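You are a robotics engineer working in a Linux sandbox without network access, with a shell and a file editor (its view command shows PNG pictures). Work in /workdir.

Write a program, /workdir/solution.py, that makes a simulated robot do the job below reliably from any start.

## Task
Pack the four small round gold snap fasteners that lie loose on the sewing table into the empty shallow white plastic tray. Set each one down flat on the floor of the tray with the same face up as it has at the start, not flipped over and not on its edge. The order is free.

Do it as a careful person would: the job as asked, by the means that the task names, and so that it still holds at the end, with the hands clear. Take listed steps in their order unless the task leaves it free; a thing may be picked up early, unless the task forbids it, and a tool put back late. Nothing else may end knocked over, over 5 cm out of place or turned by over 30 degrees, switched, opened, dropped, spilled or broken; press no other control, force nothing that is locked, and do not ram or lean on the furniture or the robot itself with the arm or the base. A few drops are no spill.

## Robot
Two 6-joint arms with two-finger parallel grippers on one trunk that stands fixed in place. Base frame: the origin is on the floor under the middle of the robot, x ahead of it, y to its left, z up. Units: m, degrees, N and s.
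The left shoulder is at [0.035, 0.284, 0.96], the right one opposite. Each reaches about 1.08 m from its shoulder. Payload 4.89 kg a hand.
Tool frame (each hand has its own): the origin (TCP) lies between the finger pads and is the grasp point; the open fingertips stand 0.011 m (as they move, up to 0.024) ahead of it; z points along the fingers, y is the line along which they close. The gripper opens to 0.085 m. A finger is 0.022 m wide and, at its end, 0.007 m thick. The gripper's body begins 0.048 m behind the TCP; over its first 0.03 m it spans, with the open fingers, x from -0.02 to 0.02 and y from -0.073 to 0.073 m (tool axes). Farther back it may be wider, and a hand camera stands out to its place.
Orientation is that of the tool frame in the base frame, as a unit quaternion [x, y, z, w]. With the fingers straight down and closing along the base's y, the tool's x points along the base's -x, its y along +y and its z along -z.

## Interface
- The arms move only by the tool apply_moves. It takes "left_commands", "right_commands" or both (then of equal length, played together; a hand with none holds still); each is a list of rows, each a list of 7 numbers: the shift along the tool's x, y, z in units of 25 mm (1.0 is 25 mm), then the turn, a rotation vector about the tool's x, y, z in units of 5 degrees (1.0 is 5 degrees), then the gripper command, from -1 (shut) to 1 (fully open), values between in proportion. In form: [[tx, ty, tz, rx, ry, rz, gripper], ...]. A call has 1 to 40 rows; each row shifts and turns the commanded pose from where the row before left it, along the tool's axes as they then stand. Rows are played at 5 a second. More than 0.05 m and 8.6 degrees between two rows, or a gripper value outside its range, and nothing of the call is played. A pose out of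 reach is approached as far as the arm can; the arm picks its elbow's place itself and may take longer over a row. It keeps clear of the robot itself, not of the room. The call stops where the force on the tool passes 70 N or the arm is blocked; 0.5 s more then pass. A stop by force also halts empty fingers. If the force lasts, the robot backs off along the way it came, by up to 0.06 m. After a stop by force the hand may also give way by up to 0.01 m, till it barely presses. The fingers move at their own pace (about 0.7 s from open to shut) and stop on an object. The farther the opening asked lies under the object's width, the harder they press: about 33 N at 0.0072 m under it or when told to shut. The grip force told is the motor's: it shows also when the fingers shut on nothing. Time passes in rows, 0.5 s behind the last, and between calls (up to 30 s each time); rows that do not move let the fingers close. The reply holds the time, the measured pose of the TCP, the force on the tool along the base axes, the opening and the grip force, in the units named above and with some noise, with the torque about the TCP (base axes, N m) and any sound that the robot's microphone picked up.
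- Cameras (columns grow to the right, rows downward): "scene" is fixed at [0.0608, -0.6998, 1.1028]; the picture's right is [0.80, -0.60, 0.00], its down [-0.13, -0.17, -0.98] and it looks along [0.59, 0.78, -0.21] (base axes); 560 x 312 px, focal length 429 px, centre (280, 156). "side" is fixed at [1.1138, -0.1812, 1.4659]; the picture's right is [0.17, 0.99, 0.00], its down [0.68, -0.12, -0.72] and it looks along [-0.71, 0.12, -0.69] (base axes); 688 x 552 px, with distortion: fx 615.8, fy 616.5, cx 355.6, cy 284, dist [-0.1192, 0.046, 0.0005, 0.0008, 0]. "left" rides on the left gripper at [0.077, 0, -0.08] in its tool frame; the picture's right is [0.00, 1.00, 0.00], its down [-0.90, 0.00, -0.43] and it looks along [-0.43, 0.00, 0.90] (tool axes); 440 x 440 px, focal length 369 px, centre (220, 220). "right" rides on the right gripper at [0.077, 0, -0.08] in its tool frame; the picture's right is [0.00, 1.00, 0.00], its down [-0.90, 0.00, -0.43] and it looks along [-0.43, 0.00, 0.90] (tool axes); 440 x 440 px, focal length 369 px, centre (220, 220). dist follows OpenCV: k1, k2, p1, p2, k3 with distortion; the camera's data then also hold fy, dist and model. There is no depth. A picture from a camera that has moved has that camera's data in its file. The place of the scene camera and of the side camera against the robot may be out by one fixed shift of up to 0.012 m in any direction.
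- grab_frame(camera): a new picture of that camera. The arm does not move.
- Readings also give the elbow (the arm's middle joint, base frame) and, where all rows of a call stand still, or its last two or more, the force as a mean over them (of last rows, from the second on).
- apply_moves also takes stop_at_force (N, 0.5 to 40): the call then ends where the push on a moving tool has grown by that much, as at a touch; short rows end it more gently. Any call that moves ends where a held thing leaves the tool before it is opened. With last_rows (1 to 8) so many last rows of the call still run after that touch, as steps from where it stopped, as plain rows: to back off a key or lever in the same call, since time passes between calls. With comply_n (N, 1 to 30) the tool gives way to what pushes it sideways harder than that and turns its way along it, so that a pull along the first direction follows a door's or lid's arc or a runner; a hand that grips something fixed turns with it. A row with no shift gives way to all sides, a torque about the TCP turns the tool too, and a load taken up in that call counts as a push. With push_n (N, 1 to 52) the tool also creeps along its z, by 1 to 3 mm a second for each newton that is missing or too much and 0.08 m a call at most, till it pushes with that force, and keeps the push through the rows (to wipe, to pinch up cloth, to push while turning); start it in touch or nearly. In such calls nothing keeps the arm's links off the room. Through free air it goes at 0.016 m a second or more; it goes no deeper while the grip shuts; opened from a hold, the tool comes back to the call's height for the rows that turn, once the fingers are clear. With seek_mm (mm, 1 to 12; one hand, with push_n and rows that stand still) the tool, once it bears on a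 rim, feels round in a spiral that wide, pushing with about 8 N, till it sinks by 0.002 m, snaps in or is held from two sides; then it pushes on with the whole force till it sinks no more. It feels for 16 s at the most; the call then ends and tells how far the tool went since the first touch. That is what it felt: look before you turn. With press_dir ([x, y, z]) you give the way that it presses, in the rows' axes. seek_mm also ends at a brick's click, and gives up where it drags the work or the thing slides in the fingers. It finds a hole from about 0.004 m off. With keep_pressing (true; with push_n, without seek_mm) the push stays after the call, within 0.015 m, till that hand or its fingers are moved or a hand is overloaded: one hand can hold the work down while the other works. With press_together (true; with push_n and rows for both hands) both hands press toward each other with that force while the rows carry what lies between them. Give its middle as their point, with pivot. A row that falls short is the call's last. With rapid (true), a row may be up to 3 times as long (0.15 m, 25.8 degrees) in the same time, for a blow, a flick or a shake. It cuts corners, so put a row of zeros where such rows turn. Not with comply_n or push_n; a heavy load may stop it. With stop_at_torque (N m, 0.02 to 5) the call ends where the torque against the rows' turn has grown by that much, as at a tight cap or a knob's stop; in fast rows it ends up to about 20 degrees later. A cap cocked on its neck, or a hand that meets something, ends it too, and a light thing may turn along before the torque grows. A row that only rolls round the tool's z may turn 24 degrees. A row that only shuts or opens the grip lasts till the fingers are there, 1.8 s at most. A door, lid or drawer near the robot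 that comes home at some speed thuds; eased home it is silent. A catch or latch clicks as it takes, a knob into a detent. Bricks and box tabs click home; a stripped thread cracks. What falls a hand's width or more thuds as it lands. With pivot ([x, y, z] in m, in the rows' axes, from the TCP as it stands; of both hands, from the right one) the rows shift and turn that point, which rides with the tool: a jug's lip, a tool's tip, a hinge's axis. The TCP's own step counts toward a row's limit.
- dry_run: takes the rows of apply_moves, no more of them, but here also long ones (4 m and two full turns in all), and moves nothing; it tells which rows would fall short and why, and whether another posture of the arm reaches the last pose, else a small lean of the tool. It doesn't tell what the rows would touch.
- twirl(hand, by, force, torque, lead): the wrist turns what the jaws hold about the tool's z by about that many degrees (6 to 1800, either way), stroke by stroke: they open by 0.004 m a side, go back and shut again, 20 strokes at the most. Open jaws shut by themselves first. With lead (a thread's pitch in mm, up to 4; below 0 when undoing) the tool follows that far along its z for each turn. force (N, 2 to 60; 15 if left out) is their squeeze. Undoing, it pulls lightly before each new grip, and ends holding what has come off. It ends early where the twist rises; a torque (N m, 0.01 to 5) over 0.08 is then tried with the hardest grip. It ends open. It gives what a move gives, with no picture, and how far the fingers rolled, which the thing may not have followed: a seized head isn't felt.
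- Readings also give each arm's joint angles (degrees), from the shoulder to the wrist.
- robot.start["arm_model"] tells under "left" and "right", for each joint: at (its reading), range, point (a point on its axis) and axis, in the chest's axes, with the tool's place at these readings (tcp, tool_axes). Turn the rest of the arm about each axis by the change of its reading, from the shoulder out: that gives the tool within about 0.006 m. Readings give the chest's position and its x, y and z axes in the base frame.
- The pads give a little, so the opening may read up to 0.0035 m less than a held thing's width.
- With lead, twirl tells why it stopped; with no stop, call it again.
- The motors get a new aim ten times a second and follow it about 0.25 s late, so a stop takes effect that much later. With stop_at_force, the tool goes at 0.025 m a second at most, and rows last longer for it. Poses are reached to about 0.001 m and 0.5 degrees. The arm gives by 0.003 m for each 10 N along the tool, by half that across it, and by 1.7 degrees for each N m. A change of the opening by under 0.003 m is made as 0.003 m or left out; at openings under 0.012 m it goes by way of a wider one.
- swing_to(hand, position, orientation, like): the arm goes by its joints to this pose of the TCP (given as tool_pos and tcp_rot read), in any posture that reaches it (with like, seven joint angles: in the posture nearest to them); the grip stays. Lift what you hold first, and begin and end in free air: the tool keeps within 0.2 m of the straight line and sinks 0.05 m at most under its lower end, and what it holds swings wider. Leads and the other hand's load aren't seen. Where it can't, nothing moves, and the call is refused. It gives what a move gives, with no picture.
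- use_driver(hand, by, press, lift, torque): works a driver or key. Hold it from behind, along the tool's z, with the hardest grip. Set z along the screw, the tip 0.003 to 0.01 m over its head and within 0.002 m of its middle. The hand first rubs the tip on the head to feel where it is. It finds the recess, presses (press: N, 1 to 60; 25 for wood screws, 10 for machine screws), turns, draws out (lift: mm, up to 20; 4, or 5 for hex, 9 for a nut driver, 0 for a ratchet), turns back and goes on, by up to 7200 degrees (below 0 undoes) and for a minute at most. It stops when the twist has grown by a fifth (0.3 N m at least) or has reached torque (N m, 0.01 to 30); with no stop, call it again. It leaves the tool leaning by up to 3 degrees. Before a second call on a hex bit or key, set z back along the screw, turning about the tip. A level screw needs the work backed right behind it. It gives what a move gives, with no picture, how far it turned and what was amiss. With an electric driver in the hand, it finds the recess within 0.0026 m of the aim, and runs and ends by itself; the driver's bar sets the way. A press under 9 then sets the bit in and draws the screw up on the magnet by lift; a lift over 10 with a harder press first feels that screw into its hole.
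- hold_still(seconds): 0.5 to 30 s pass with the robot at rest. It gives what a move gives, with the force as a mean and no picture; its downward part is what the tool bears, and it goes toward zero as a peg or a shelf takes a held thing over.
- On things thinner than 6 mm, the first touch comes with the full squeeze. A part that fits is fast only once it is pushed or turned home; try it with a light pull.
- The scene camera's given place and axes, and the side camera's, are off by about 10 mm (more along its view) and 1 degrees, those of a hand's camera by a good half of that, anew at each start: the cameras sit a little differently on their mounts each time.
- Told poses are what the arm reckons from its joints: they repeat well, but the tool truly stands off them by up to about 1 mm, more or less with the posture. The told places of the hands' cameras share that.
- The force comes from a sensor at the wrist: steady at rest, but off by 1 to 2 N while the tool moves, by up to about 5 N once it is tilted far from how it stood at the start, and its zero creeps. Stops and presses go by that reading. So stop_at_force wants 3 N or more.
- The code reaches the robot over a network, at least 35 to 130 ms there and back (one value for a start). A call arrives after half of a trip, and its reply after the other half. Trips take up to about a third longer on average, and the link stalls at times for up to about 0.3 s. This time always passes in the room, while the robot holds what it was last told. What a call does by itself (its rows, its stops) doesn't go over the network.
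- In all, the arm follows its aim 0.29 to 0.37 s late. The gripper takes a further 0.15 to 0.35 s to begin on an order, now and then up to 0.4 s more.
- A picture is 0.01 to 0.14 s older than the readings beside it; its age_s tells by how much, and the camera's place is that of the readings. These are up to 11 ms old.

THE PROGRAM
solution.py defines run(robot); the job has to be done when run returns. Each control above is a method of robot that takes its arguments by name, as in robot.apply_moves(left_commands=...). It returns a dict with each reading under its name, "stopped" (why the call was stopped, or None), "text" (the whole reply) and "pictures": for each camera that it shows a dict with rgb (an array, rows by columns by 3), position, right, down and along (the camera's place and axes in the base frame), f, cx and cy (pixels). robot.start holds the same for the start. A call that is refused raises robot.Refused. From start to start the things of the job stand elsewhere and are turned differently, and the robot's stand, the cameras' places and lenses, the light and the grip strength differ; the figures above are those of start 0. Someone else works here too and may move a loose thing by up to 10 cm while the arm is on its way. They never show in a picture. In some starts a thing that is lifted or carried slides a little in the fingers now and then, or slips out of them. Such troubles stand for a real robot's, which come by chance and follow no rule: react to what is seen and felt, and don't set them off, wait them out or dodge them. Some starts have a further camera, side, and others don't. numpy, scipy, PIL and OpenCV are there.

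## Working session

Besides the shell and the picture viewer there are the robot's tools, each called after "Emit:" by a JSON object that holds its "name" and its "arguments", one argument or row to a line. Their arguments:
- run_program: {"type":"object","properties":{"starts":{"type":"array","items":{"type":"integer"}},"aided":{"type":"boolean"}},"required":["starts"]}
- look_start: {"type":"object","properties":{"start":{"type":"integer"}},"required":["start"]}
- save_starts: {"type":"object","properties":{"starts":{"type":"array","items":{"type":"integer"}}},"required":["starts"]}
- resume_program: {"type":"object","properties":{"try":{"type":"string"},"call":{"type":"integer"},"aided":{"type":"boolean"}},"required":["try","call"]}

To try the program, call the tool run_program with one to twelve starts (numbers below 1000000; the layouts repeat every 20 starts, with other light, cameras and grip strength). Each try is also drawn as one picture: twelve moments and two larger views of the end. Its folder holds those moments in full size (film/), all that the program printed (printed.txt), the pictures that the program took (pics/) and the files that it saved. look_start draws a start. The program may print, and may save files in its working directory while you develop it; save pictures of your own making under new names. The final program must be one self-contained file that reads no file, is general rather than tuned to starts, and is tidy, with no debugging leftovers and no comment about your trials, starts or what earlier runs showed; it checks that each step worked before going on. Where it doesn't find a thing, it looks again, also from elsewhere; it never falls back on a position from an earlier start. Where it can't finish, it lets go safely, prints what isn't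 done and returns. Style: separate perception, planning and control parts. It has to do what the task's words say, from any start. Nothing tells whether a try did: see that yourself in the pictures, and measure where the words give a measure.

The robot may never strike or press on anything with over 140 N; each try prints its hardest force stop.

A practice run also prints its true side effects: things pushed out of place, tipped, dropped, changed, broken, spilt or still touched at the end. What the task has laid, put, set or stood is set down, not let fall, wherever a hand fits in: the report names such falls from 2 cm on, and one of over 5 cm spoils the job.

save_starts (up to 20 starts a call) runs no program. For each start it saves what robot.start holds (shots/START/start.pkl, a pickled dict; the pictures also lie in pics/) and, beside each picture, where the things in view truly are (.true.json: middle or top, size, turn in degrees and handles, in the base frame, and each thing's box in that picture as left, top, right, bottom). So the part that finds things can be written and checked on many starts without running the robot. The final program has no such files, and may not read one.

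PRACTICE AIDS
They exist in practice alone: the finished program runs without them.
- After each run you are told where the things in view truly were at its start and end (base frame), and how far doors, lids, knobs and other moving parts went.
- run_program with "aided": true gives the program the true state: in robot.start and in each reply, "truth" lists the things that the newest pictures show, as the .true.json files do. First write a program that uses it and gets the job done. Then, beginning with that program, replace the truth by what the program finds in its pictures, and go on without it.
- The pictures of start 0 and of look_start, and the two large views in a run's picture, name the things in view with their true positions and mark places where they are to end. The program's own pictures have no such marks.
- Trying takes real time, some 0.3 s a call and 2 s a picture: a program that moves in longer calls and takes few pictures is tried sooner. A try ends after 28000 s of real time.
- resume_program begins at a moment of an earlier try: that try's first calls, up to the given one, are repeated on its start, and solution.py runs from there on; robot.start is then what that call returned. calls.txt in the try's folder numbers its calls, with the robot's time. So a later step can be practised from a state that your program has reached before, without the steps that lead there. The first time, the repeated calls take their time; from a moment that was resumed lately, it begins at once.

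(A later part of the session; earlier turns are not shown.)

View /workdir/pics/m_left0.png

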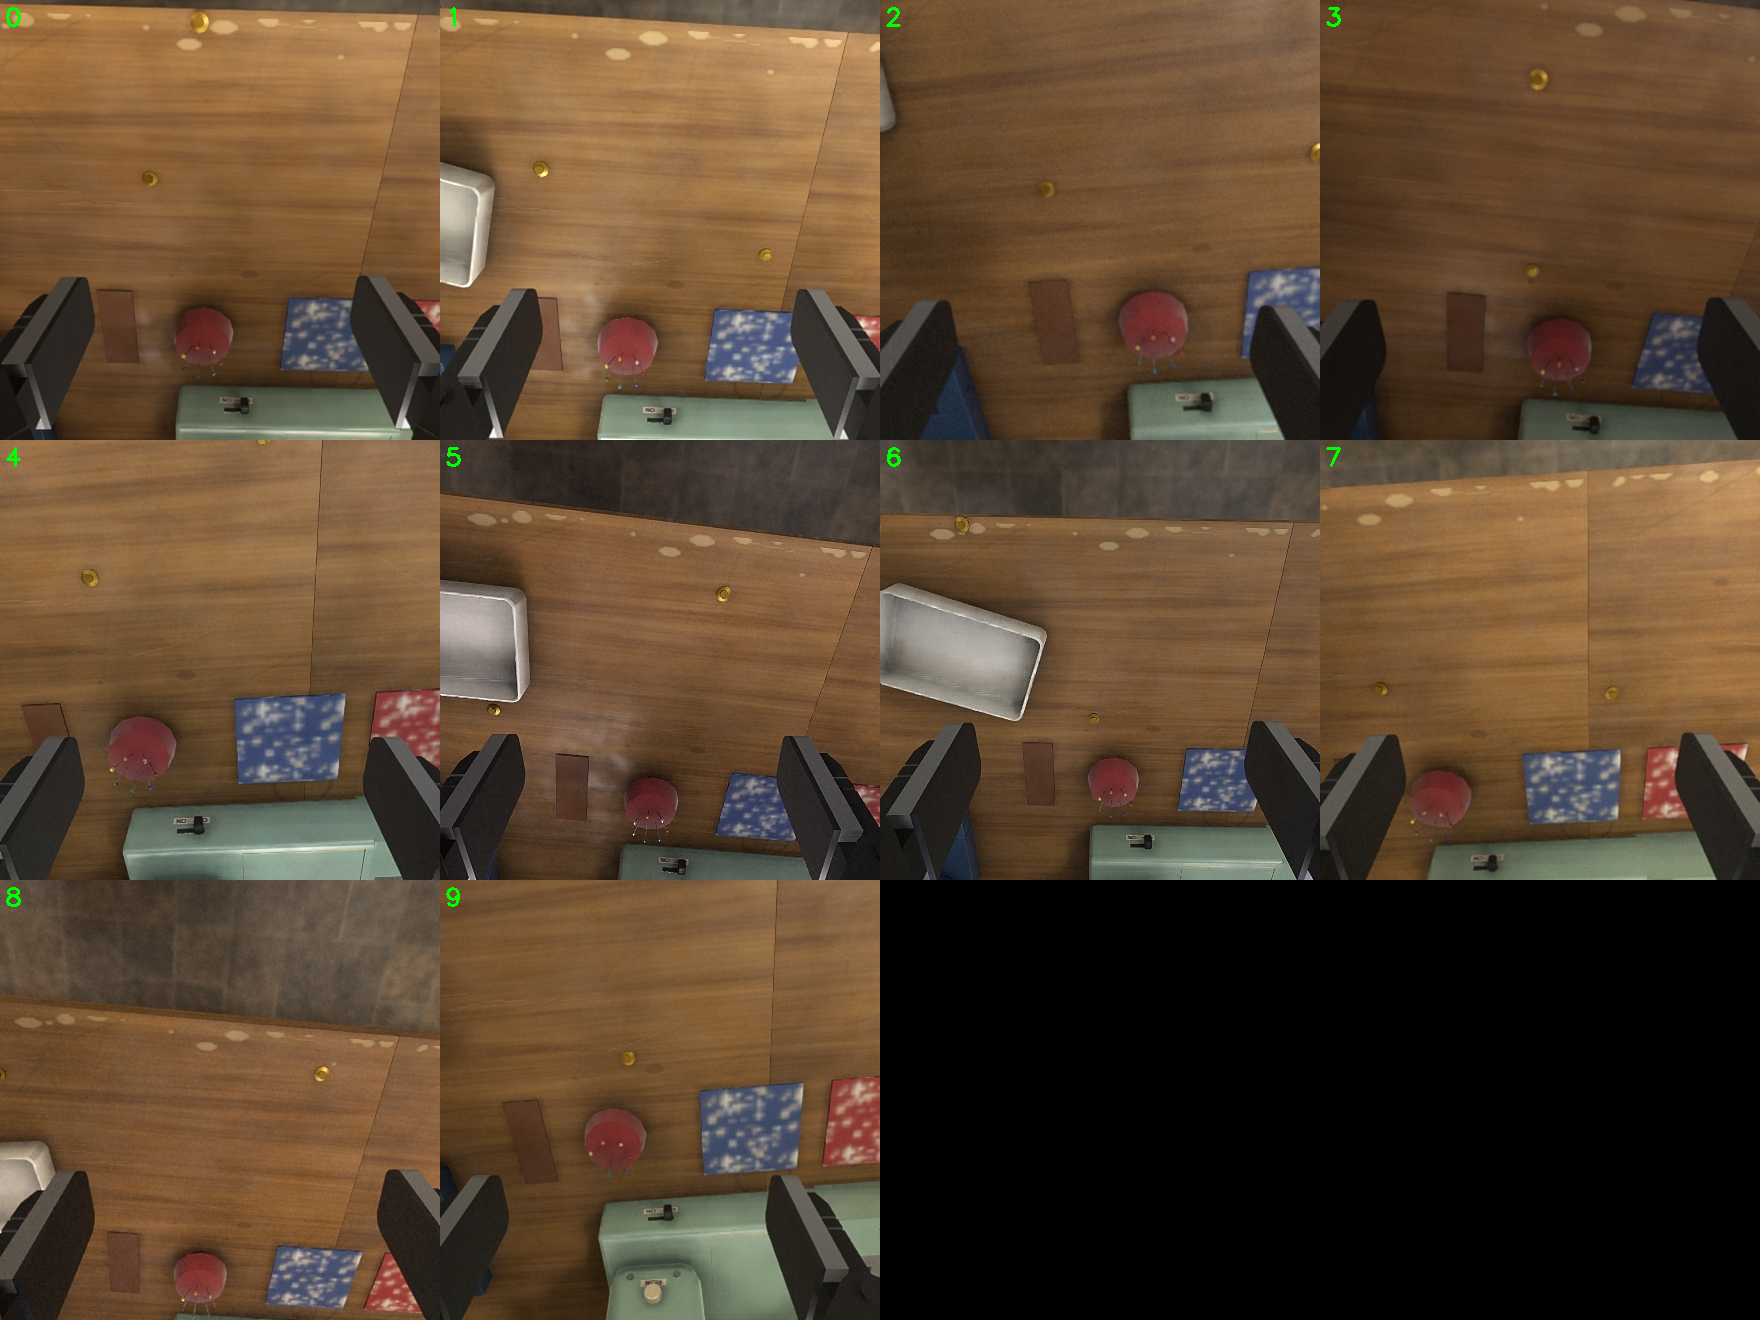

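View /workdir/pics/m_right1.png

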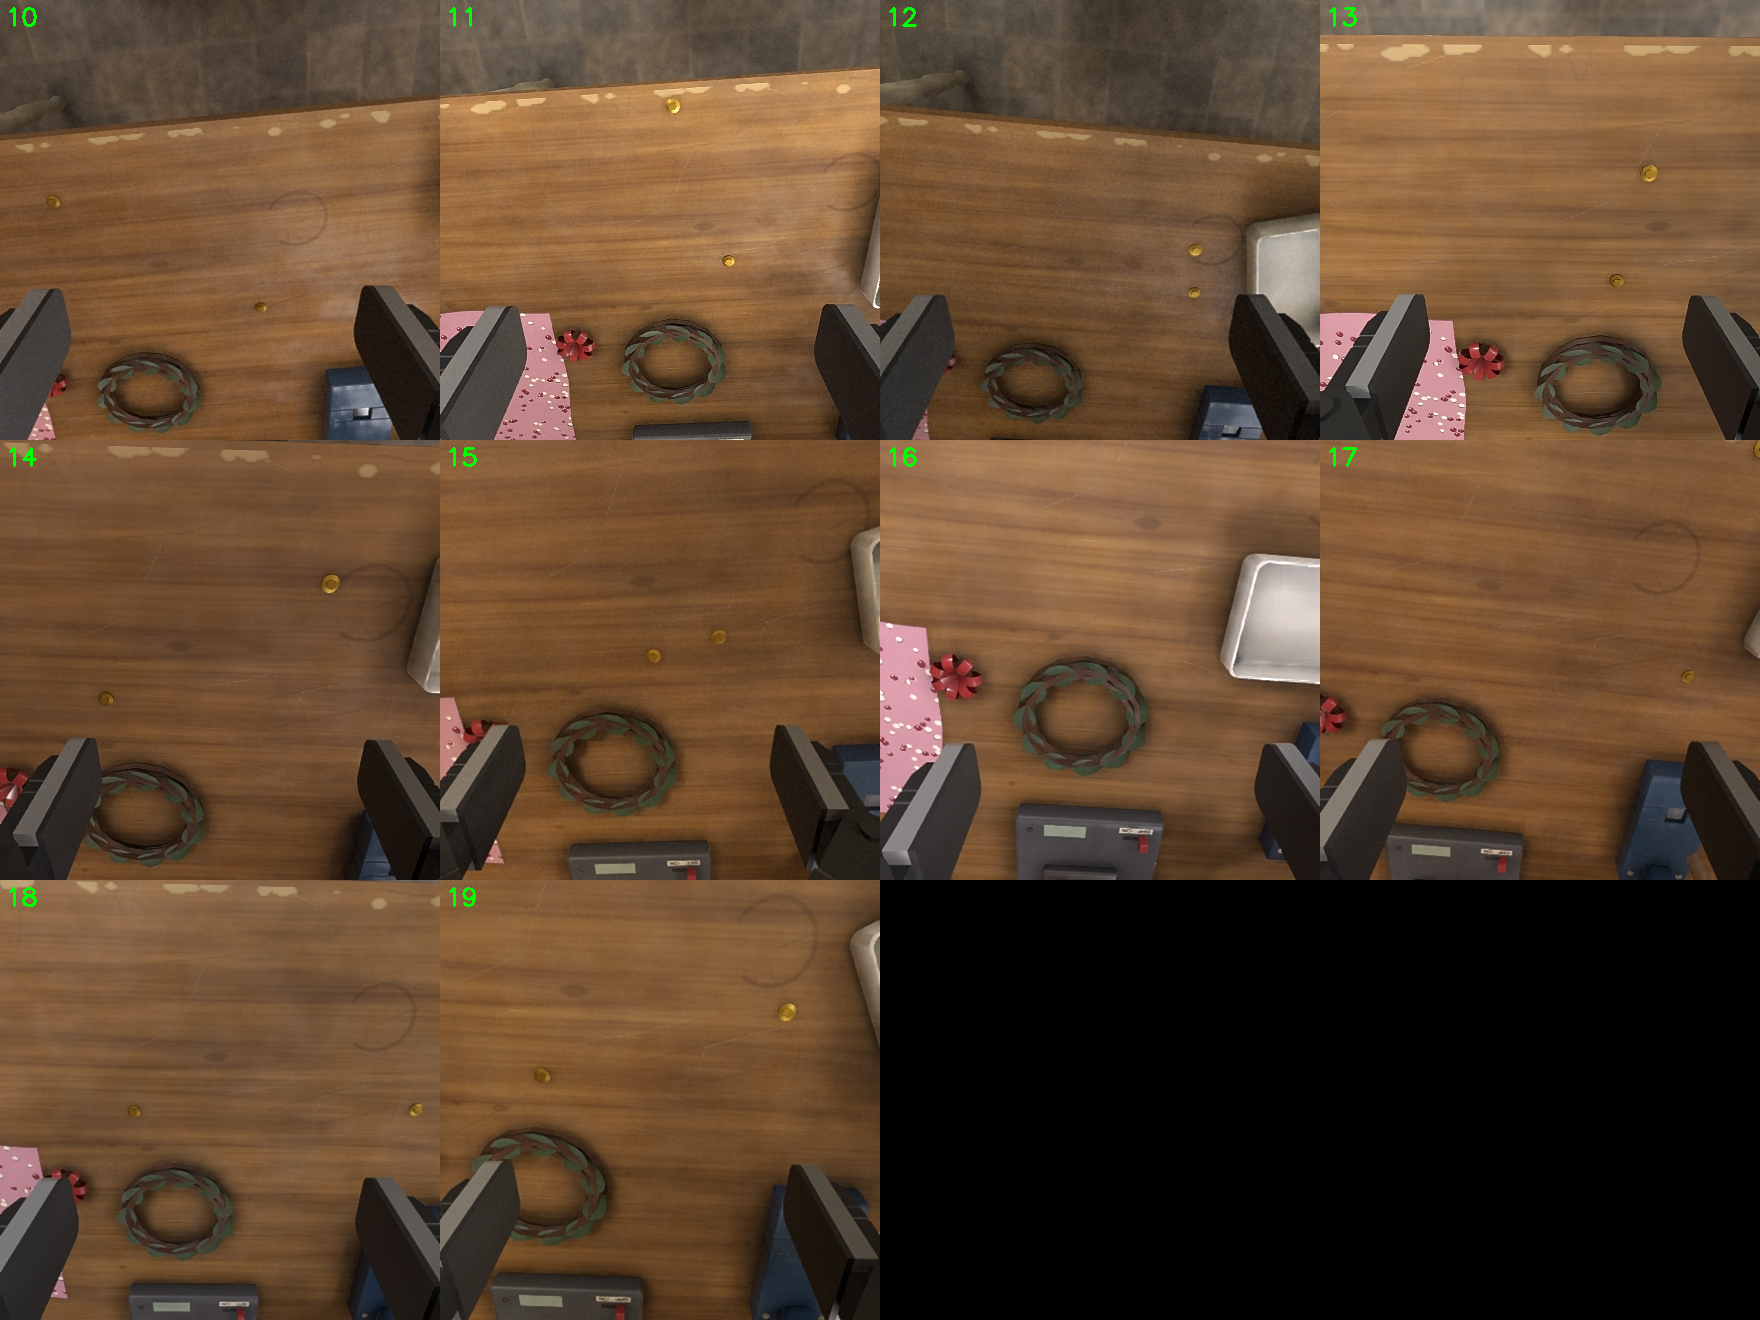

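View /workdir/pics/m_side0.png

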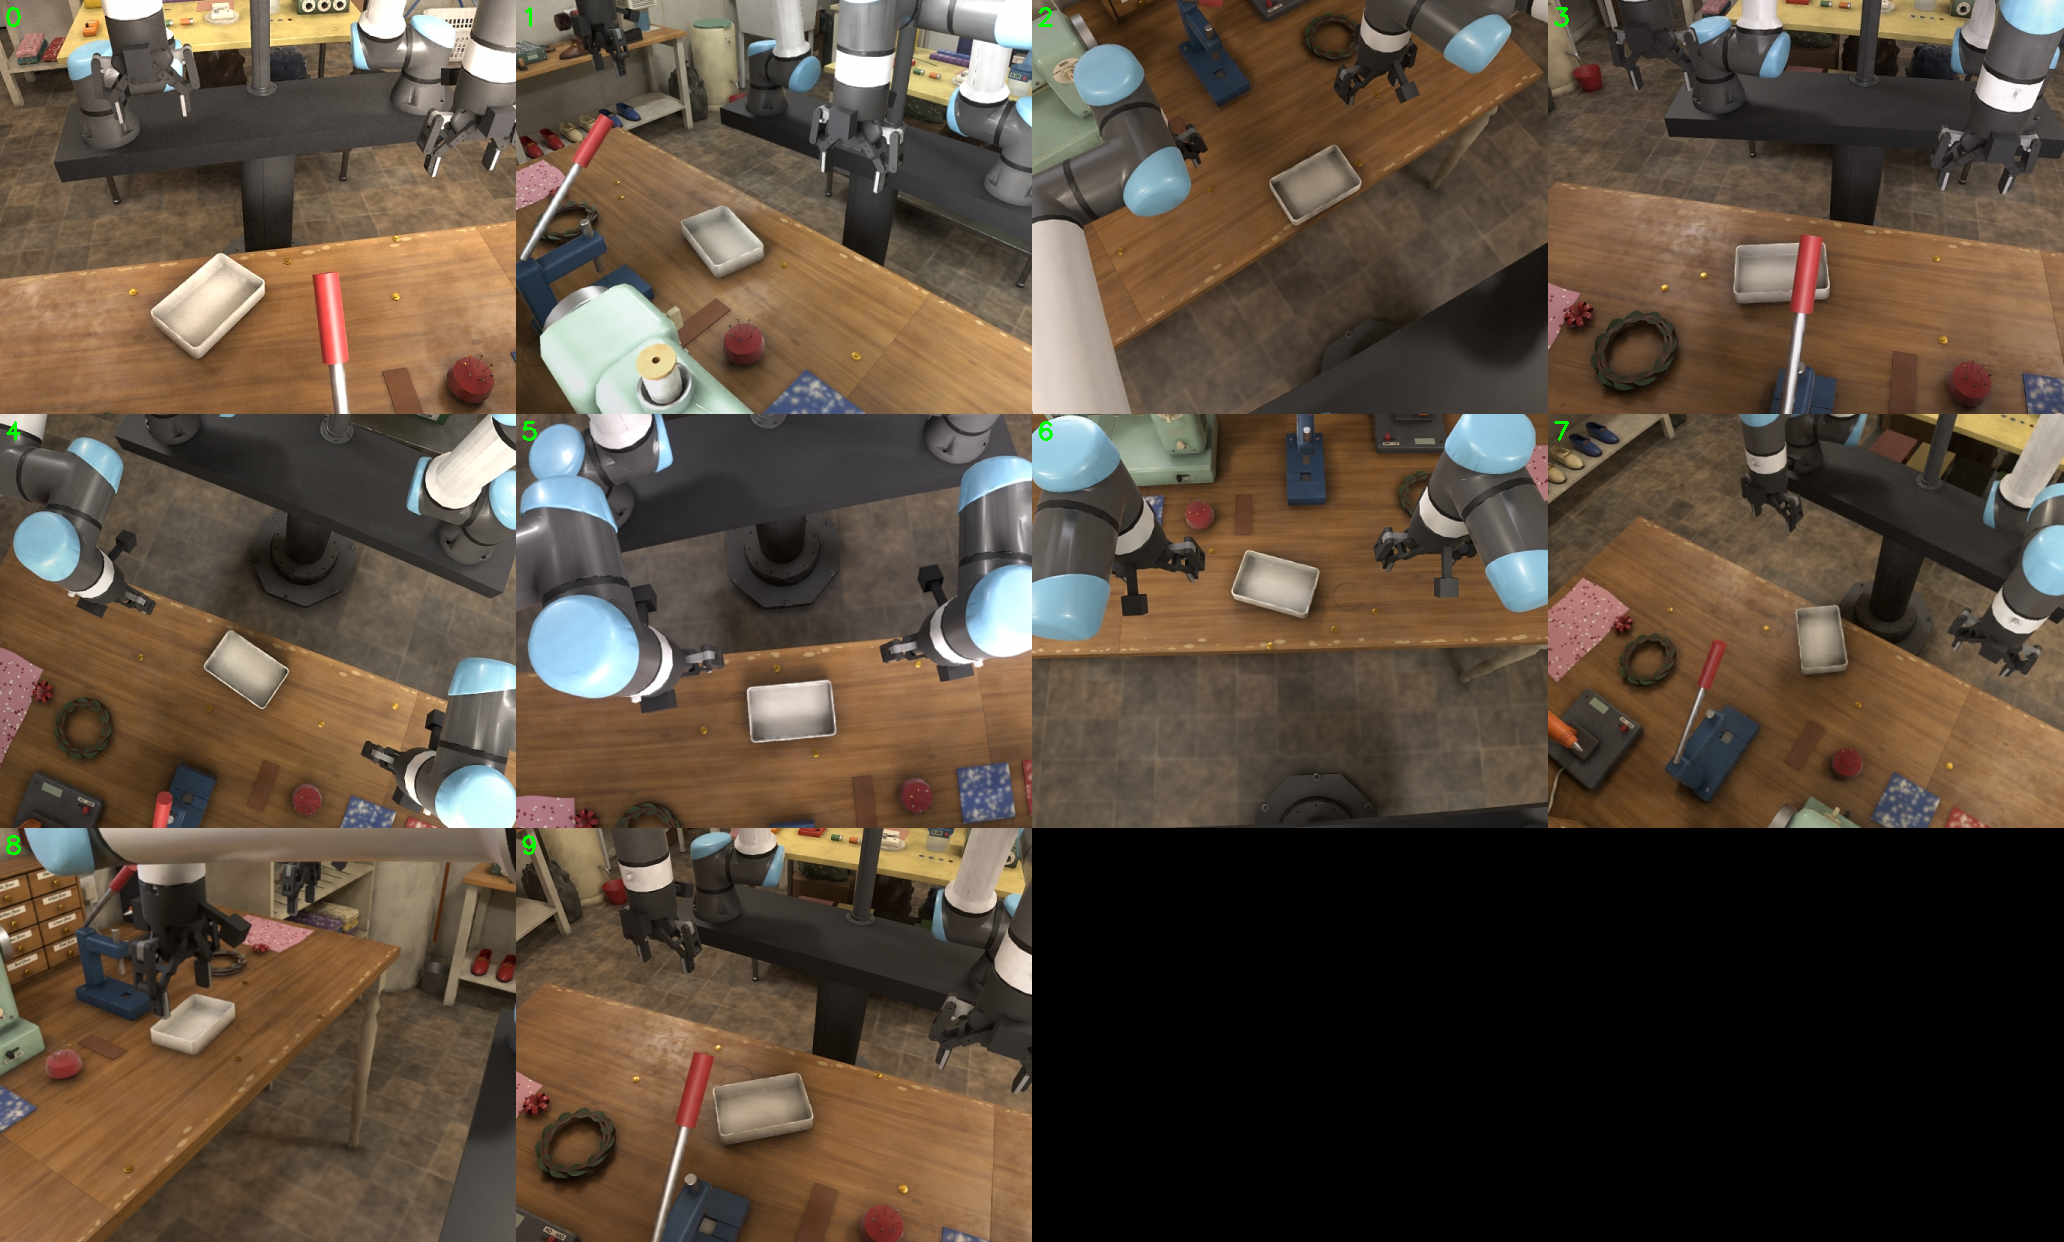

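```bash
cd /workdir; cat > ov2.py <<'E'
import pickle, json, glob, numpy as np
allp=[]
for i in range(20):
    s=pickle.load(open(f'shots/{i}/start.pkl','rb'))
    print(i,[(c,p['rgb'].shape[:2],p['f'],p['cx'],p['cy'],p.get('dist') is not None) for c,p in s['pictures'].items() if c in('left','right')])
    th={}
    for f in glob.glob(f'shots/{i}/pics/*.true.json'):
        for t in json.load(open(f))['things']:
            if 'centre' in t: th[(t['name'],tuple(t['centre']))]=t
    ref=[t for t in th.values() if t['name']=='pincushion']
    if not ref: continue
    a=np.radians(ref[0]['yaw']-90); R=np.array([[np.cos(a),np.sin(a)],[-np.sin(a),np.cos(a)]])
    o=np.array(ref[0]['centre'][:2])
    print('   yaw',ref[0]['yaw']-90,o)
    for t in th.values():
        allp.append((t['name'],R@(np.array(t['centre'][:2])-o),t['centre'][2],t.get('size'),[ (R@(np.array(h[:2])-o)).round(3) for h in t.get('handles',[])]))
import collections
d=collections.defaultdict(list)
for n,p,z,s,h in allp: d[n].append((p,z,s,h))
for n,v in d.items():
    P=np.array([x[0] for x in v]); print(n,P.min(0).round(3),P.max(0).round(3),v[0][1:])
P=np.array([x[0] for x in d['snap fastener']]); print(P[np.argsort(P[:,1])].round(3).tolist())
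E
python3 ov2.py
cat > solution.py <<'E'
import numpy as np, pickle
from scipy.spatial.transform import Rotation as Rot
DOWN=Rot.from_quat([0,1,0,0])
def run(robot):
    st={'r':robot.start}
    def show(tag,r,h='right'):
        print(tag,r['clock'],r[h+'_tool_pos'],r[h+'_tcp_rot'],r[h+'_ft_force'],r[h+'_finger_gap'],r[h+'_grasp_force'],r['stopped'],list(r.get('pictures',{})))
    def move(p,yaw,gap,h='right',step=0.04,hold=0,**kw):
        r=st['r']; p0=np.array(r[h+'_tool_pos']); R0=Rot.from_quat(r[h+'_tcp_rot'])
        R1=Rot.from_euler('z',yaw,degrees=True)*DOWN
        rv=(R0.inv()*R1).as_rotvec(); d=np.array(p)-p0
        n=max(1,int(np.ceil(max(np.linalg.norm(d)/step,np.degrees(np.linalg.norm(rv))/8))))
        g=gap/0.085*2-1
        rows=[]; R=R0
        for i in range(n):
            rows.append(list(R.inv().apply(d/n)/0.025)+list(np.degrees(rv/n)/5)+[g]); R=R*Rot.from_rotvec(rv/n)
        rows+=[[0]*6+[g]]*hold
        st['r']=robot.apply_moves(**{h+'_commands':[[float(x) for x in r] for r in rows]},**kw); show('mv %s'%np.round(p,4),st['r'],h); return st['r']
    s=[0.591,-0.343]
    r=move(s+[0.95],0,0.035); print(r['text']); print(r.keys())
    g=robot.grab_frame(camera='right'); print(g['text'], g.keys())
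    move(s+[0.88],0,0.035); robot.grab_frame(camera='right')
    move(s+[0.84],0,0.035); robot.grab_frame(camera='right')
    move(s+[0.84],45,0.035); robot.grab_frame(camera='right')
    move(s+[0.84],-45,0.035); robot.grab_frame(camera='right')
    move(s+[0.84],0,0.03,hold=3)
    r=move(s+[0.815],0,0.03,step=0.002,stop_at_force=4); print(r['text']); robot.grab_frame(camera='right')
    r=robot.hold_still(seconds=0.5); show('hold',r); st['r']=r
    p=np.array(r['right_tool_pos'])
    for k in range(5):
        move(p+[0,0,0.0005*(k+1)],0,0.03,hold=3)
    move(p+[0,0,0.002],0,0.03,hold=3)
    r=move(p+[0,0,0.002],0,0.010,hold=5); robot.grab_frame(camera='right')
    r=move(p+[0,0,0.045],0,0.010,step=0.01); robot.grab_frame(camera='right'); print(r['text'])
    t=[0.649,-0.21]
    r=move(t+[p[2]+0.045],0,0.010,step=0.02); robot.grab_frame(camera='right')
    r=move(t+[p[2]+0.012],0,0.010,step=0.01)
    r=move(t+[p[2]-0.002],0,0.010,step=0.002,stop_at_force=4); robot.grab_frame(camera='right'); print(r['text'])
    q=np.array(r['right_tool_pos'])
    r=move(q+[0,0,0.001],0,0.010,hold=2)
    r=move(q+[0,0,0.001],0,0.025,hold=5); robot.grab_frame(camera='right')
    r=move(q+[0,0,0.05],0,0.025,step=0.01); robot.grab_frame(camera='right')
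    r=move(q+[0,0,0.15],0,0.085); robot.grab_frame(camera='right')
E
```

```text
0 [('right', (440, 440), 368.7, 220.0, 220.0, False), ('left', (440, 440), 368.7, 220.0, 220.0, False)]
   yaw -2.0 [0.862 0.156]
1 [('right', (440, 440), 368.7, 220.0, 220.0, False), ('left', (440, 440), 368.7, 220.0, 220.0, False)]
   yaw -3.0 [0.847 0.203]
2 [('right', (440, 440), 368.7, 220.0, 220.0, False), ('left', (440, 440), 368.7, 220.0, 220.0, False)]
   yaw 6.0 [0.742 0.325]
3 [('right', (440, 440), 368.7, 220.0, 220.0, False), ('left', (440, 440), 368.7, 220.0, 220.0, False)]
   yaw -6.0 [0.853 0.155]
4 [('right', (440, 440), 368.7, 220.0, 220.0, False), ('left', (440, 440), 368.7, 220.0, 220.0, False)]
   yaw 3.0 [0.805 0.286]
5 [('right', (440, 440), 368.7, 220.0, 220.0, False), ('left', (440, 440), 368.7, 220.0, 220.0, False)]
   yaw -6.0 [0.817 0.122]
6 [('right', (440, 440), 368.7, 220.0, 220.0, False), ('left', (440, 440), 368.7, 220.0, 220.0, False)]
   yaw -2.0 [0.846 0.248]
7 [('right', (440, 440), 368.7, 220.0, 220.0, False), ('left', (440, 440), 368.7, 220.0, 220.0, False)]
   yaw 3.0 [0.844 0.256]
8 [('right', (440, 440), 368.7, 220.0, 220.0, False), ('left', (440, 440), 368.7, 220.0, 220.0, False)]
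   yaw -5.0 [0.872 0.108]
9 [('right', (440, 440), 368.7, 220.0, 220.0, False), ('left', (440, 440), 368.7, 220.0, 220.0, False)]
   yaw 5.0 [0.792 0.313]
10 [('right', (440, 440), 368.7, 220.0, 220.0, False), ('left', (440, 440), 368.7, 220.0, 220.0, False)]
11 [('right', (440, 440), 368.7, 220.0, 220.0, False), ('left', (440, 440), 368.7, 220.0, 220.0, False)]
   yaw 3.0 [0.782 0.246]
12 [('right', (440, 440), 368.7, 220.0, 220.0, False), ('left', (440, 440), 368.7, 220.0, 220.0, False)]
   yaw -5.0 [0.863 0.187]
13 [('right', (440, 440), 368.7, 220.0, 220.0, False), ('left', (440, 440), 368.7, 220.0, 220.0, False)]
   yaw 0.0 [0.832 0.251]
14 [('right', (440, 440), 368.7, 220.0, 220.0, False), ('left', (440, 440), 368.7, 220.0, 220.0, False)]
   yaw -1.0 [0.825 0.245]
15 [('right', (440, 440), 368.7, 220.0, 220.0, False), ('left', (440, 440), 368.7, 220.0, 220.0, False)]
   yaw 2.0 [0.765 0.258]
16 [('right', (440, 440), 368.7, 220.0, 220.0, False), ('left', (440, 440), 368.7, 220.0, 220.0, False)]
   yaw -5.0 [0.788 0.117]
17 [('right', (440, 440), 368.7, 220.0, 220.0, False), ('left', (440, 440), 368.7, 220.0, 220.0, False)]
   yaw -6.0 [0.833 0.117]
18 [('right', (440, 440), 368.7, 220.0, 220.0, False), ('left', (440, 440), 368.7, 220.0, 220.0, False)]
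   yaw -1.0 [0.809 0.225]
19 [('right', (440, 440), 368.7, 220.0, 220.0, False), ('left', (440, 440), 368.7, 220.0, 220.0, False)]
   yaw -2.0 [0.793 0.194]
snap fastener [-0.312 -0.615] [-0.075  0.203] (0.802, [0.015, 0.015, 0.005], [])
pincushion [0. 0.] [0. 0.] (0.831, [0.068, 0.068, 0.062], [])
pod tray [-0.264 -0.373] [-0.087 -0.056] (0.817, [0.17, 0.11, 0.035], [])
sewing machine stitch length dial [0.125 0.029] [0.126 0.031] (1.015, None, [array([0.118, 0.03 ])])
leather tab [ 0.009 -0.101] [ 0.011 -0.099] (0.801, [0.11, 0.04, 0.003], [])
quilted coaster [0.013 0.149] [0.016 0.291] (0.802, [0.11, 0.11, 0.004], [])
sewing machine power switch [0.091 0.049] [0.093 0.051] (0.838, None, [array([0.09, 0.05])])
snap press lever [ 0.071 -0.251] [ 0.074 -0.249] (1.08, None, [array([ 0.041, -0.25 ])])
sewing machine hand wheel [ 0.189 -0.034] [ 0.19  -0.032] (1.015, None, [array([ 0.19 , -0.034])])
snap press ram [ 0.088 -0.251] [ 0.092 -0.249] (0.938, None, [])
thread spool [0.189 0.13 ] [0.19  0.131] (1.096, [0.029, 0.028, 0.044], [])
gift bow [-0.005 -0.67 ] [ 0.004 -0.669] (0.811, [0.06, 0.06, 0.022], [])
little wreath [ 0.035 -0.541] [ 0.044 -0.539] (0.811, [0.144, 0.144, 0.022], [])
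sewing machine [0.19  0.169] [0.191 0.17 ] (0.943, [0.4, 0.18, 0.286], [])
sewing machine run button [0.13  0.029] [0.131 0.03 ] (0.91, None, [array([0.126, 0.03 ])])
thimble [-0.02  0.39] [-0.019  0.391] (0.811, [0.02, 0.02, 0.022], [])
calico remnant [ 0.073 -0.8  ] [ 0.073 -0.8  ] (0.801, None, [])
glue gun stand switch [ 0.201 -0.455] [ 0.201 -0.455] (0.833, None, [array([ 0.201, -0.455])])
[[-0.131, -0.615], [-0.1, -0.598], [-0.261, -0.586], [-0.099, -0.584], [-0.109, -0.565], [-0.102, -0.546], [-0.091, -0.546], [-0.151, -0.534], [-0.083, -0.529], [-0.103, -0.529], [-0.299, -0.525], [-0.128, -0.525], [-0.216, -0.51], [-0.253, -0.508], [-0.075, -0.491], [-0.086, -0.489], [-0.132, -0.482], [-0.159, -0.48], [-0.114, -0.467], [-0.309, -0.446], [-0.104, -0.426], [-0.168, -0.413], [-0.265, -0.404], [-0.238, -0.394], [-0.27, -0.391], [-0.224, -0.369], [-0.192, -0.353], [-0.132, -0.343], [-0.189, -0.343], [-0.307, -0.328], [-0.15, -0.315], [-0.278, -0.302], [-0.109, -0.281], [-0.087, -0.276], [-0.302, -0.275], [-0.105, -0.274], [-0.28, -0.251], [-0.09, -0.232], [-0.285, -0.226], [-0.249, -0.218], [-0.31, -0.217], [-0.101, -0.189], [-0.089, -0.187], [-0.312, -0.163], [-0.104, -0.114], [-0.141, -0.086], [-0.095, -0.086], [-0.193, -0.085], [-0.311, -0.066], [-0.177, -0.053], [-0.212, -0.051], [-0.256, -0.047], [-0.132, -0.044], [-0.081, -0.036], [-0.307, -0.032], [-0.084, -0.027], [-0.168, -0.025], [-0.216, -0.013], [-0.103, -0.011], [-0.31, -0.006], [-0.254, 0.002], [-0.242, 0.02], [-0.083, 0.022], [-0.163, 0.037], [-0.261, 0.044], [-0.098, 0.058], [-0.279, 0.06], [-0.257, 0.101], [-0.275, 0.104], [-0.267, 0.124], [-0.175, 0.124], [-0.19, 0.128], [-0.111, 0.14], [-0.153, 0.144], [-0.113, 0.194], [-0.117, 0.203]]
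```

Emit:
{"name": "run_program", "arguments": {
  "starts": [0],
  "aided": true
}}

```text
start 0: the program ran to its end; ended at 42 s after 36 calls; force stops 0; side effects: none; picture: runs/002_start0/film.png
truly, at the start (base frame, m): snap fastener middle [0.569, -0.06, 0.802], turned 83.0 degrees; pod tray top [0.649, -0.21, 0.804], turned 131.0 degrees; snap fastener middle [0.591, -0.343, 0.802], turned 0.0 degrees; snap fastener middle [0.683, 0.109, 0.802], turned 3.0 degrees; snap fastener middle [0.552, 0.161, 0.802], turned 24.0 degrees; pincushion middle [0.862, 0.156, 0.831], turned 88.0 degrees; pod tray middle [0.649, -0.21, 0.817], turned 131.0 degrees; sewing machine stitch length dial middle [0.988, 0.182, 1.015], turned to 60.0 degrees (shut 0.0, open 120.0); leather tab middle [0.869, 0.056, 0.801], turned 178.0 degrees; quilted coaster middle [0.882, 0.306, 0.802], turned 88.0 degrees; sewing machine power switch middle [0.956, 0.203, 0.838], slid to 0.0 (shut 0.0, open 0.018); snap press lever middle [0.927, -0.096, 1.08], turned to -0.0 degrees (shut 0.0, open 40.0); sewing machine hand wheel middle [1.051, 0.117, 1.015], turned to -0.0 degrees (shut 0.0, open 360.0); snap press ram middle [0.944, -0.097, 0.938], slid to -0.0 (shut 0.0, open 0.06); thread spool middle [1.056, 0.28, 1.096], turned 88.0 degrees; quilted coaster middle [0.886, 0.446, 0.802], turned 88.0 degrees
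truly, at the end (base frame, m): snap fastener middle [0.569, -0.06, 0.802], turned 83.0 degrees; pod tray top [0.649, -0.21, 0.804], turned 131.0 degrees; snap fastener middle [0.648, -0.21, 0.806], turned -1.0 degrees; snap fastener middle [0.683, 0.109, 0.802], turned 3.0 degrees; snap fastener middle [0.552, 0.161, 0.802], turned 24.0 degrees; pod tray middle [0.649, -0.21, 0.817], turned 131.0 degrees; snap press lever middle [0.927, -0.096, 1.08], turned to -0.0 degrees (shut 0.0, open 40.0); snap press ram middle [0.944, -0.097, 0.938], slid to -0.0 (shut 0.0, open 0.06); pincushion middle [0.862, 0.156, 0.831], turned 88.0 degrees; little wreath middle [0.884, -0.385, 0.811], turned 88.0 degrees; leather tab middle [0.869, 0.056, 0.801], turned 178.0 degrees; quilted coaster middle [0.882, 0.306, 0.802], turned 88.0 degrees; sewing machine power switch middle [0.956, 0.203, 0.838], slid to 0.0 (shut 0.0, open 0.018); thread spool middle [1.056, 0.28, 1.096], turned 88.0 degrees; glue gun stand switch middle [1.047, -0.305, 0.833], slid to 0.0 (shut 0.0, open 0.018); quilted coaster middle [0.886, 0.446, 0.802], turned 88.0 degrees
truly, parts that move: sewing machine stitch length dial turns from 0 (shut) to 120 (open) degrees: 60 at the start, 60 to 60 on the way, 60 at the end; sewing machine power switch slides from 0 (shut) to 18 (open) mm: 0 at the start, 0 to 0 on the way, 0 at the end; snap press lever turns from 0 (shut) to 40 (open) degrees: -0 at the start, -0 to -0 on the way, -0 at the end; sewing machine hand wheel turns from 0 (shut) to 360 (open) degrees: -0 at the start, -0 to -0 on the way, -0 at the end; snap press ram slides from 0 (shut) to 60 (open) mm: -0 at the start, -0 to -0 on the way, -0 at the end; glue gun stand switch slides from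 0 (shut) to 18 (open) mm: 0 at the start, 0 to 0 on the way, 0 at the end
100.6, 89.9, 10.1]
left_elbow: [0.186, 0.3898, 1.3651]
right_tool_pos: [0.5916, -0.3432, 0.8685]
right_tcp_rot: [0.003, 1.0, 0.002, 0.0]
right_ft_force: [0.1, -0.4, -0.2]
right_ft_torque: [0.04, 0.01, -0.01]
right_finger_gap: 0.0149
right_grasp_force: 18.5
right_joint angles: [-6.3, 16.9, 0.0, 113.9, 130.8, 89.8, -6.1]
right_elbow: [0.1831, -0.4271, 1.3671]
right joints allow a turn about the tool's z of: [180.0, -170.0]
chest position: [0.0001, 0.0001, 0.9601]
chest axes: [[1.0, 0.0, 0.0], [0.0, 1.0, 0.0], [0.0, 0.0, 1.0]]
mv [ 0.649  -0.21    0.8687] 31.0 [0.6486, -0.2093, 0.8678] [-0.003, 1.0, -0.003, 0.002] [-0.3, -0.2, 0.0] 0.0149 18.3 None []
mv [ 0.649  -0.21    0.8357] 32.6 [0.6491, -0.2103, 0.8358] [0.003, 1.0, 0.001, -0.002] [0.3, 0.1, 0.4] 0.0149 18.4 None []
mv [ 0.649  -0.21    0.8217] 34.4 [0.6494, -0.2103, 0.8294] [0.003, 1.0, 0.001, -0.002] [0.1, 0.2, 1.0] 0.0149 18.5 stopped in row 6 (right hand): the force on the tool changed by as much as was asked; the commanded pose now lies on the row's line, as far along as the tool got []
clock: 34.4
left_tool_pos: [0.6422, 0.179, 1.0514]
left_tcp_rot: [0.001, 1.0, -0.001, 0.001]
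left_ft_force: [0.2, 0.5, -1.4]
left_ft_torque: [-0.06, 0.03, 0.0]
left_finger_gap: 0.0851
left_grasp_force: 0.0
left_joint angles: [10.2, 17.8, 0.0, 82.7, 100.6, 89.9, 10.1]
left_elbow: [0.186, 0.3898, 1.3651]
right_tool_pos: [0.6494, -0.2103, 0.8294]
right_tcp_rot: [0.003, 1.0, 0.001, -0.002]
right_ft_force: [0.1, 0.2, 1.0]
right_ft_torque: [-0.04, 0.01, -0.02]
right_finger_gap: 0.0149
right_grasp_force: 18.5
right_joint angles: [7.2, 30.3, 0.0, 100.3, 130.4, 89.9, 7.5]
right_elbow: [0.2719, -0.3859, 1.3268]
right joints allow a turn about the tool's z of: [160.0, -180.0]
chest position: [0.0001, 0.0001, 0.9601]
chest axes: [[1.0, 0.0, 0.0], [0.0, 1.0, 0.0], [0.0, 0.0, 1.0]]
stopped in row 6 (right hand): the force on the tool changed by as much as was asked; the commanded pose now lies on the row's line, as far along as the tool got
mv [ 0.6494 -0.2103  0.8304] 35.8 [0.6492, -0.2102, 0.8306] [-0.002, 1.0, -0.002, 0.002] [0.1, 0.0, 0.2] 0.0149 18.5 None []
mv [ 0.6494 -0.2103  0.8304] 37.7 [0.6492, -0.2102, 0.8306] [-0.002, 1.0, -0.002, 0.002] [-0.1, 0.2, 0.1] 0.0248 0.1 None []
mv [ 0.6494 -0.2103  0.8794] 39.5 [0.6497, -0.2106, 0.8794] [0.003, 1.0, 0.001, -0.001] [0.2, -0.2, -0.1] 0.0248 0.0 None []
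mv [ 0.6494 -0.2103  0.9794] 41.5 [0.6495, -0.2106, 0.979] [-0.003, 1.0, 0.001, 0.0] [0.3, -0.3, -0.5] 0.0848 0.1 None []
```

```bash
cd /workdir; R=runs/002_start0; ls $R $R/pics $R/film; grep -v '^left_\|^chest' $R/printed.txt | cut -c1-420 | head -90; cat $R/calls.txt | cut -c1-200 | head -20
```

```text
runs/002_start0:
calls.txt
film
film.png
pics
printed.txt
solution.py

runs/002_start0/film:
00_0s.png
01_6s.png
02_6s.png
03_12s.png
04_17s.png
05_23s.png
06_23s.png
07_29s.png
08_34s.png
09_39s.png
10_39s.png
11_42s.png

runs/002_start0/pics:
000_left.json
000_left.png
000_right.json
000_right.png
000_scene.json
000_scene.png
000_side.json
000_side.png
002_right.json
002_right.png
004_right.json
004_right.png
006_right.json
006_right.png
009_right.json
009_right.png
011_right.json
011_right.png
015_right.json
015_right.png
026_right.json
026_right.png
029_right.json
029_right.png
031_right.json
031_right.png
035_right.json
035_right.png
038_right.json
038_right.png
041_right.json
041_right.png
043_right.json
043_right.png
mv [ 0.591 -0.343  0.95 ] 1.8 [0.5914, -0.3427, 0.9501] [0.001, 1.0, 0.001, 0.0] [-0.2, -0.1, 0.2] 0.0353 0.1 None []
clock: 1.8
right_tool_pos: [0.5914, -0.3427, 0.9501]
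right_tcp_rot: [0.001, 1.0, 0.001, 0.0]
right_ft_force: [-0.2, -0.1, 0.2]
right_ft_torque: [0.01, -0.02, -0.02]
right_finger_gap: 0.0353
right_grasp_force: 0.1
right_joint angles: [-6.2, 10.2, 0.0, 108.2, 118.3, 89.9, -6.1]
right_elbow: [0.135, -0.4209, 1.3781]
right joints allow a turn about the tool's z of: [180.0, -160.0]
dict_keys(['stopped', 'text', 'clock', 'left_tool_pos', 'left_tcp_rot', 'left_ft_force', 'left_ft_torque', 'left_finger_gap', 'left_grasp_force', 'left_joint angles', 'left_elbow', 'right_tool_pos', 'right_tcp_rot', 'right_ft_force', 'right_ft_torque', 'right_finger_gap', 'right_grasp_force', 'right_joint angles', 'right_elbow', "right joints allow a turn about the tool's z of", 'chest position', 'chest axes', 'truth
taken dict_keys(['stopped', 'text', 'taken', 'truth', 'pictures'])
mv [ 0.591 -0.343  0.88 ] 3.0 [0.5909, -0.3433, 0.8805] [0.001, 1.0, 0.0, 0.0] [0.2, -0.2, 0.6] 0.0353 0.0 None []
mv [ 0.591 -0.343  0.84 ] 4.1 [0.5905, -0.3434, 0.8399] [0.001, 1.0, 0.0, 0.0] [0.0, 0.0, 0.3] 0.0353 0.1 None []
mv [ 0.591 -0.343  0.84 ] 6.1 [0.591, -0.3427, 0.84] [-0.387, 0.922, -0.001, 0.0] [0.2, 0.1, 0.1] 0.0356 0.1 None []
mv [ 0.591 -0.343  0.84 ] 9.3 [0.5911, -0.3427, 0.84] [0.383, 0.924, 0.0, 0.0] [0.2, -0.2, 0.0] 0.0356 0.2 None []
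mv [ 0.591 -0.343  0.84 ] 11.9 [0.5911, -0.3427, 0.84] [0.002, 1.0, 0.0, 0.001] [0.0, -0.3, 0.6] 0.0304 0.0 None []
mv [ 0.591 -0.343  0.815] 14.6 [0.5914, -0.3429, 0.8237] [0.002, 1.0, 0.0, 0.001] [0.5, -0.3, 1.0] 0.0304 0.0 stopped in row 11 (right hand): the force on the tool changed by as much as was asked; the commanded pose now lies on the row's line, as far along as the tool got []
clock: 14.6
right_tool_pos: [0.5914, -0.3429, 0.8237]
right_tcp_rot: [0.002, 1.0, 0.0, 0.001]
right_ft_force: [0.5, -0.3, 1.0]
right_ft_torque: [0.04, 0.07, 0.03]
right_finger_gap: 0.0304
right_grasp_force: 0.0
right_joint angles: [-6.2, 21.5, 0.0, 116.2, 137.7, 90.0, -6.0]
right_elbow: [0.2151, -0.43, 1.355]
right joints allow a turn about the tool's z of: [180.0, -160.0]
stopped in row 11 (right hand): the force on the tool changed by as much as was asked; the commanded pose now lies on the row's line, as far along as the tool got
hold 15.7 [0.5914, -0.3429, 0.8237] [0.002, 1.0, 0.0, 0.001] [0.1, 0.1, 0.5] 0.0304 0.0 None []
mv [ 0.5914 -0.3429  0.8242] 17.3 [0.5914, -0.3429, 0.8237] [-0.003, 1.0, 0.0, 0.001] [-0.2, -0.2, 0.5] 0.0304 0.1 None []
mv [ 0.5914 -0.3429  0.8247] 18.8 [0.5913, -0.3429, 0.8247] [0.002, 1.0, 0.003, -0.004] [0.1, -0.1, 0.4] 0.0304 0.1 None []
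mv [ 0.5914 -0.3429  0.8252] 20.3 [0.5911, -0.3427, 0.8254] [-0.001, 1.0, -0.002, 0.003] [-0.1, -0.5, -0.1] 0.0304 0.0 None []
mv [ 0.5914 -0.3429  0.8257] 21.9 [0.5912, -0.3428, 0.8254] [-0.001, 1.0, 0.001, -0.001] [0.1, 0.1, -0.1] 0.0304 0.0 None []
mv [ 0.5914 -0.3429  0.8262] 23.4 [0.5912, -0.343, 0.8265] [-0.001, 1.0, 0.001, -0.001] [0.0, -0.3, -0.2] 0.0304 0.0 None []
mv [ 0.5914 -0.3429  0.8257] 24.9 [0.5916, -0.3433, 0.8263] [0.002, 1.0, -0.004, 0.0] [-0.2, 0.1, -0.3] 0.0304 0.1 None []
mv [ 0.5914 -0.3429  0.8257] 26.8 [0.5915, -0.3421, 0.8255] [-0.002, 1.0, 0.002, -0.001] [0.0, -0.4, 0.0] 0.0149 18.3 None []
mv [ 0.5914 -0.3429  0.8687] 28.6 [0.5916, -0.3432, 0.8685] [0.003, 1.0, 0.002, 0.0] [0.1, -0.4, -0.2] 0.0149 18.5 None []
clock: 28.6
right_tool_pos: [0.5916, -0.3432, 0.8685]
right_tcp_rot: [0.003, 1.0, 0.002, 0.0]
right_ft_force: [0.1, -0.4, -0.2]
right_ft_torque: [0.04, 0.01, -0.01]
right_finger_gap: 0.0149
right_grasp_force: 18.5
right_joint angles: [-6.3, 16.9, 0.0, 113.9, 130.8, 89.8, -6.1]
right_elbow: [0.1831, -0.4271, 1.3671]
right joints allow a turn about the tool's z of: [180.0, -170.0]
mv [ 0.649  -0.21    0.8687] 31.0 [0.6486, -0.2093, 0.8678] [-0.003, 1.0, -0.003, 0.002] [-0.3, -0.2, 0.0] 0.0149 18.3 None []
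mv [ 0.649  -0.21    0.8357] 32.6 [0.6491, -0.2103, 0.8358] [0.003, 1.0, 0.001, -0.002] [0.3, 0.1, 0.4] 0.0149 18.4 None []
mv [ 0.649  -0.21    0.8217] 34.4 [0.6494, -0.2103, 0.8294] [0.003, 1.0, 0.001, -0.002] [0.1, 0.2, 1.0] 0.0149 18.5 stopped in row 6 (right hand): the force on the tool changed by as much as was asked; the commanded pose now lies on the row's line, as far along as the tool got []
clock: 34.4
right_tool_pos: [0.6494, -0.2103, 0.8294]
right_tcp_rot: [0.003, 1.0, 0.001, -0.002]
right_ft_force: [0.1, 0.2, 1.0]
right_ft_torque: [-0.04, 0.01, -0.02]
right_finger_gap: 0.0149
right_grasp_force: 18.5
right_joint angles: [7.2, 30.3, 0.0, 100.3, 130.4, 89.9, 7.5]
right_elbow: [0.2719, -0.3859, 1.3268]
right joints allow a turn about the tool's z of: [160.0, -180.0]
stopped in row 6 (right hand): the force on the tool changed by as much as was asked; the commanded pose now lies on the row's line, as far along as the tool got
mv [ 0.6494 -0.2103  0.8304] 35.8 [0.6492, -0.2102, 0.8306] [-0.002, 1.0, -0.002, 0.002] [0.1, 0.0, 0.2] 0.0149 18.5 None []
mv [ 0.6494 -0.2103  0.8304] 37.7 [0.6492, -0.2102, 0.8306] [-0.002, 1.0, -0.002, 0.002] [-0.1, 0.2, 0.1] 0.0248 0.1 None []
mv [ 0.6494 -0.2103  0.8794] 39.5 [0.6497, -0.2106, 0.8794] [0.003, 1.0, 0.001, -0.001] [0.2, -0.2, -0.1] 0.0248 0.0 None []
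mv [ 0.6494 -0.2103  0.9794] 41.5 [0.6495, -0.2106, 0.979] [-0.003, 1.0, 0.001, 0.0] [0.3, -0.3, -0.5] 0.0848 0.1 None []
1 1.8 s apply_moves
2 1.8 s grab_frame
3 3.0 s apply_moves
4 3.0 s grab_frame
5 4.1 s apply_moves
6 4.2 s grab_frame
7 6.1 s apply_moves
8 6.2 s grab_frame
9 9.3 s apply_moves
10 9.4 s grab_frame
11 11.9 s apply_moves
12 14.6 s apply_moves
13 14.7 s grab_frame
14 15.7 s hold_still
15 17.3 s apply_moves
16 18.8 s apply_moves
17 20.3 s apply_moves
18 21.9 s apply_moves
19 23.4 s apply_moves
20 24.9 s apply_moves
```

View /workdir/runs/002_start0/film.png

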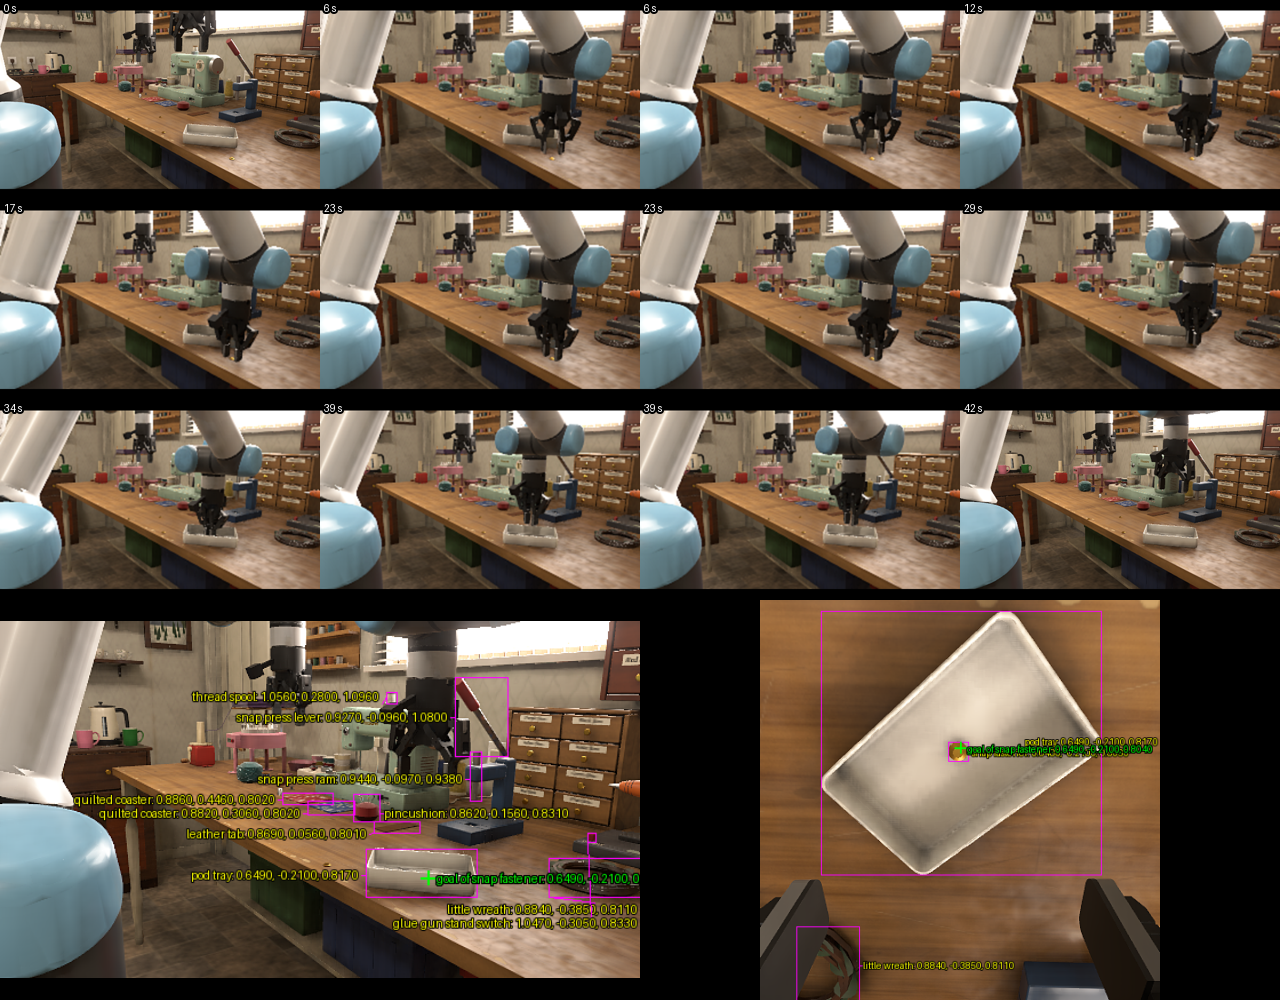

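```bash
cd /workdir; cat > mt.py <<'E'
import sys,glob,cv2,numpy as np,os
out=sys.argv[1]; cols=int(sys.argv[2]); fs=sys.argv[3:]
ims=[]
for f in fs:
    im=cv2.imread(f); im=cv2.resize(im,(440,440)); cv2.putText(im,os.path.basename(f)[:-4],(5,18),0,0.55,(0,255,0),2); ims.append(im)
while len(ims)%cols: ims.append(np.zeros_like(ims[0]))
cv2.imwrite(out,np.vstack([np.hstack(ims[k:k+cols]) for k in range(0,len(ims),cols)]))
E
python3 mt.py pics/a.png 4 $(ls runs/002_start0/pics/0*_right.png | tail -n +2 | head -12)
python3 - <<'E'
import cv2,numpy as np
ims=[]
for n in ['006','015','026','029','035','038']:
    im=cv2.imread(f'/workdir/runs/002_start0/pics/{n}_right.png')[215:335,160:280]
    ims.append(cv2.resize(im,None,fx=4,fy=4,interpolation=cv2.INTER_CUBIC))
cv2.imwrite('/workdir/pics/b.png',np.vstack([np.hstack(ims[:3]),np.hstack(ims[3:])]))
E
```

```text
(no output)
```

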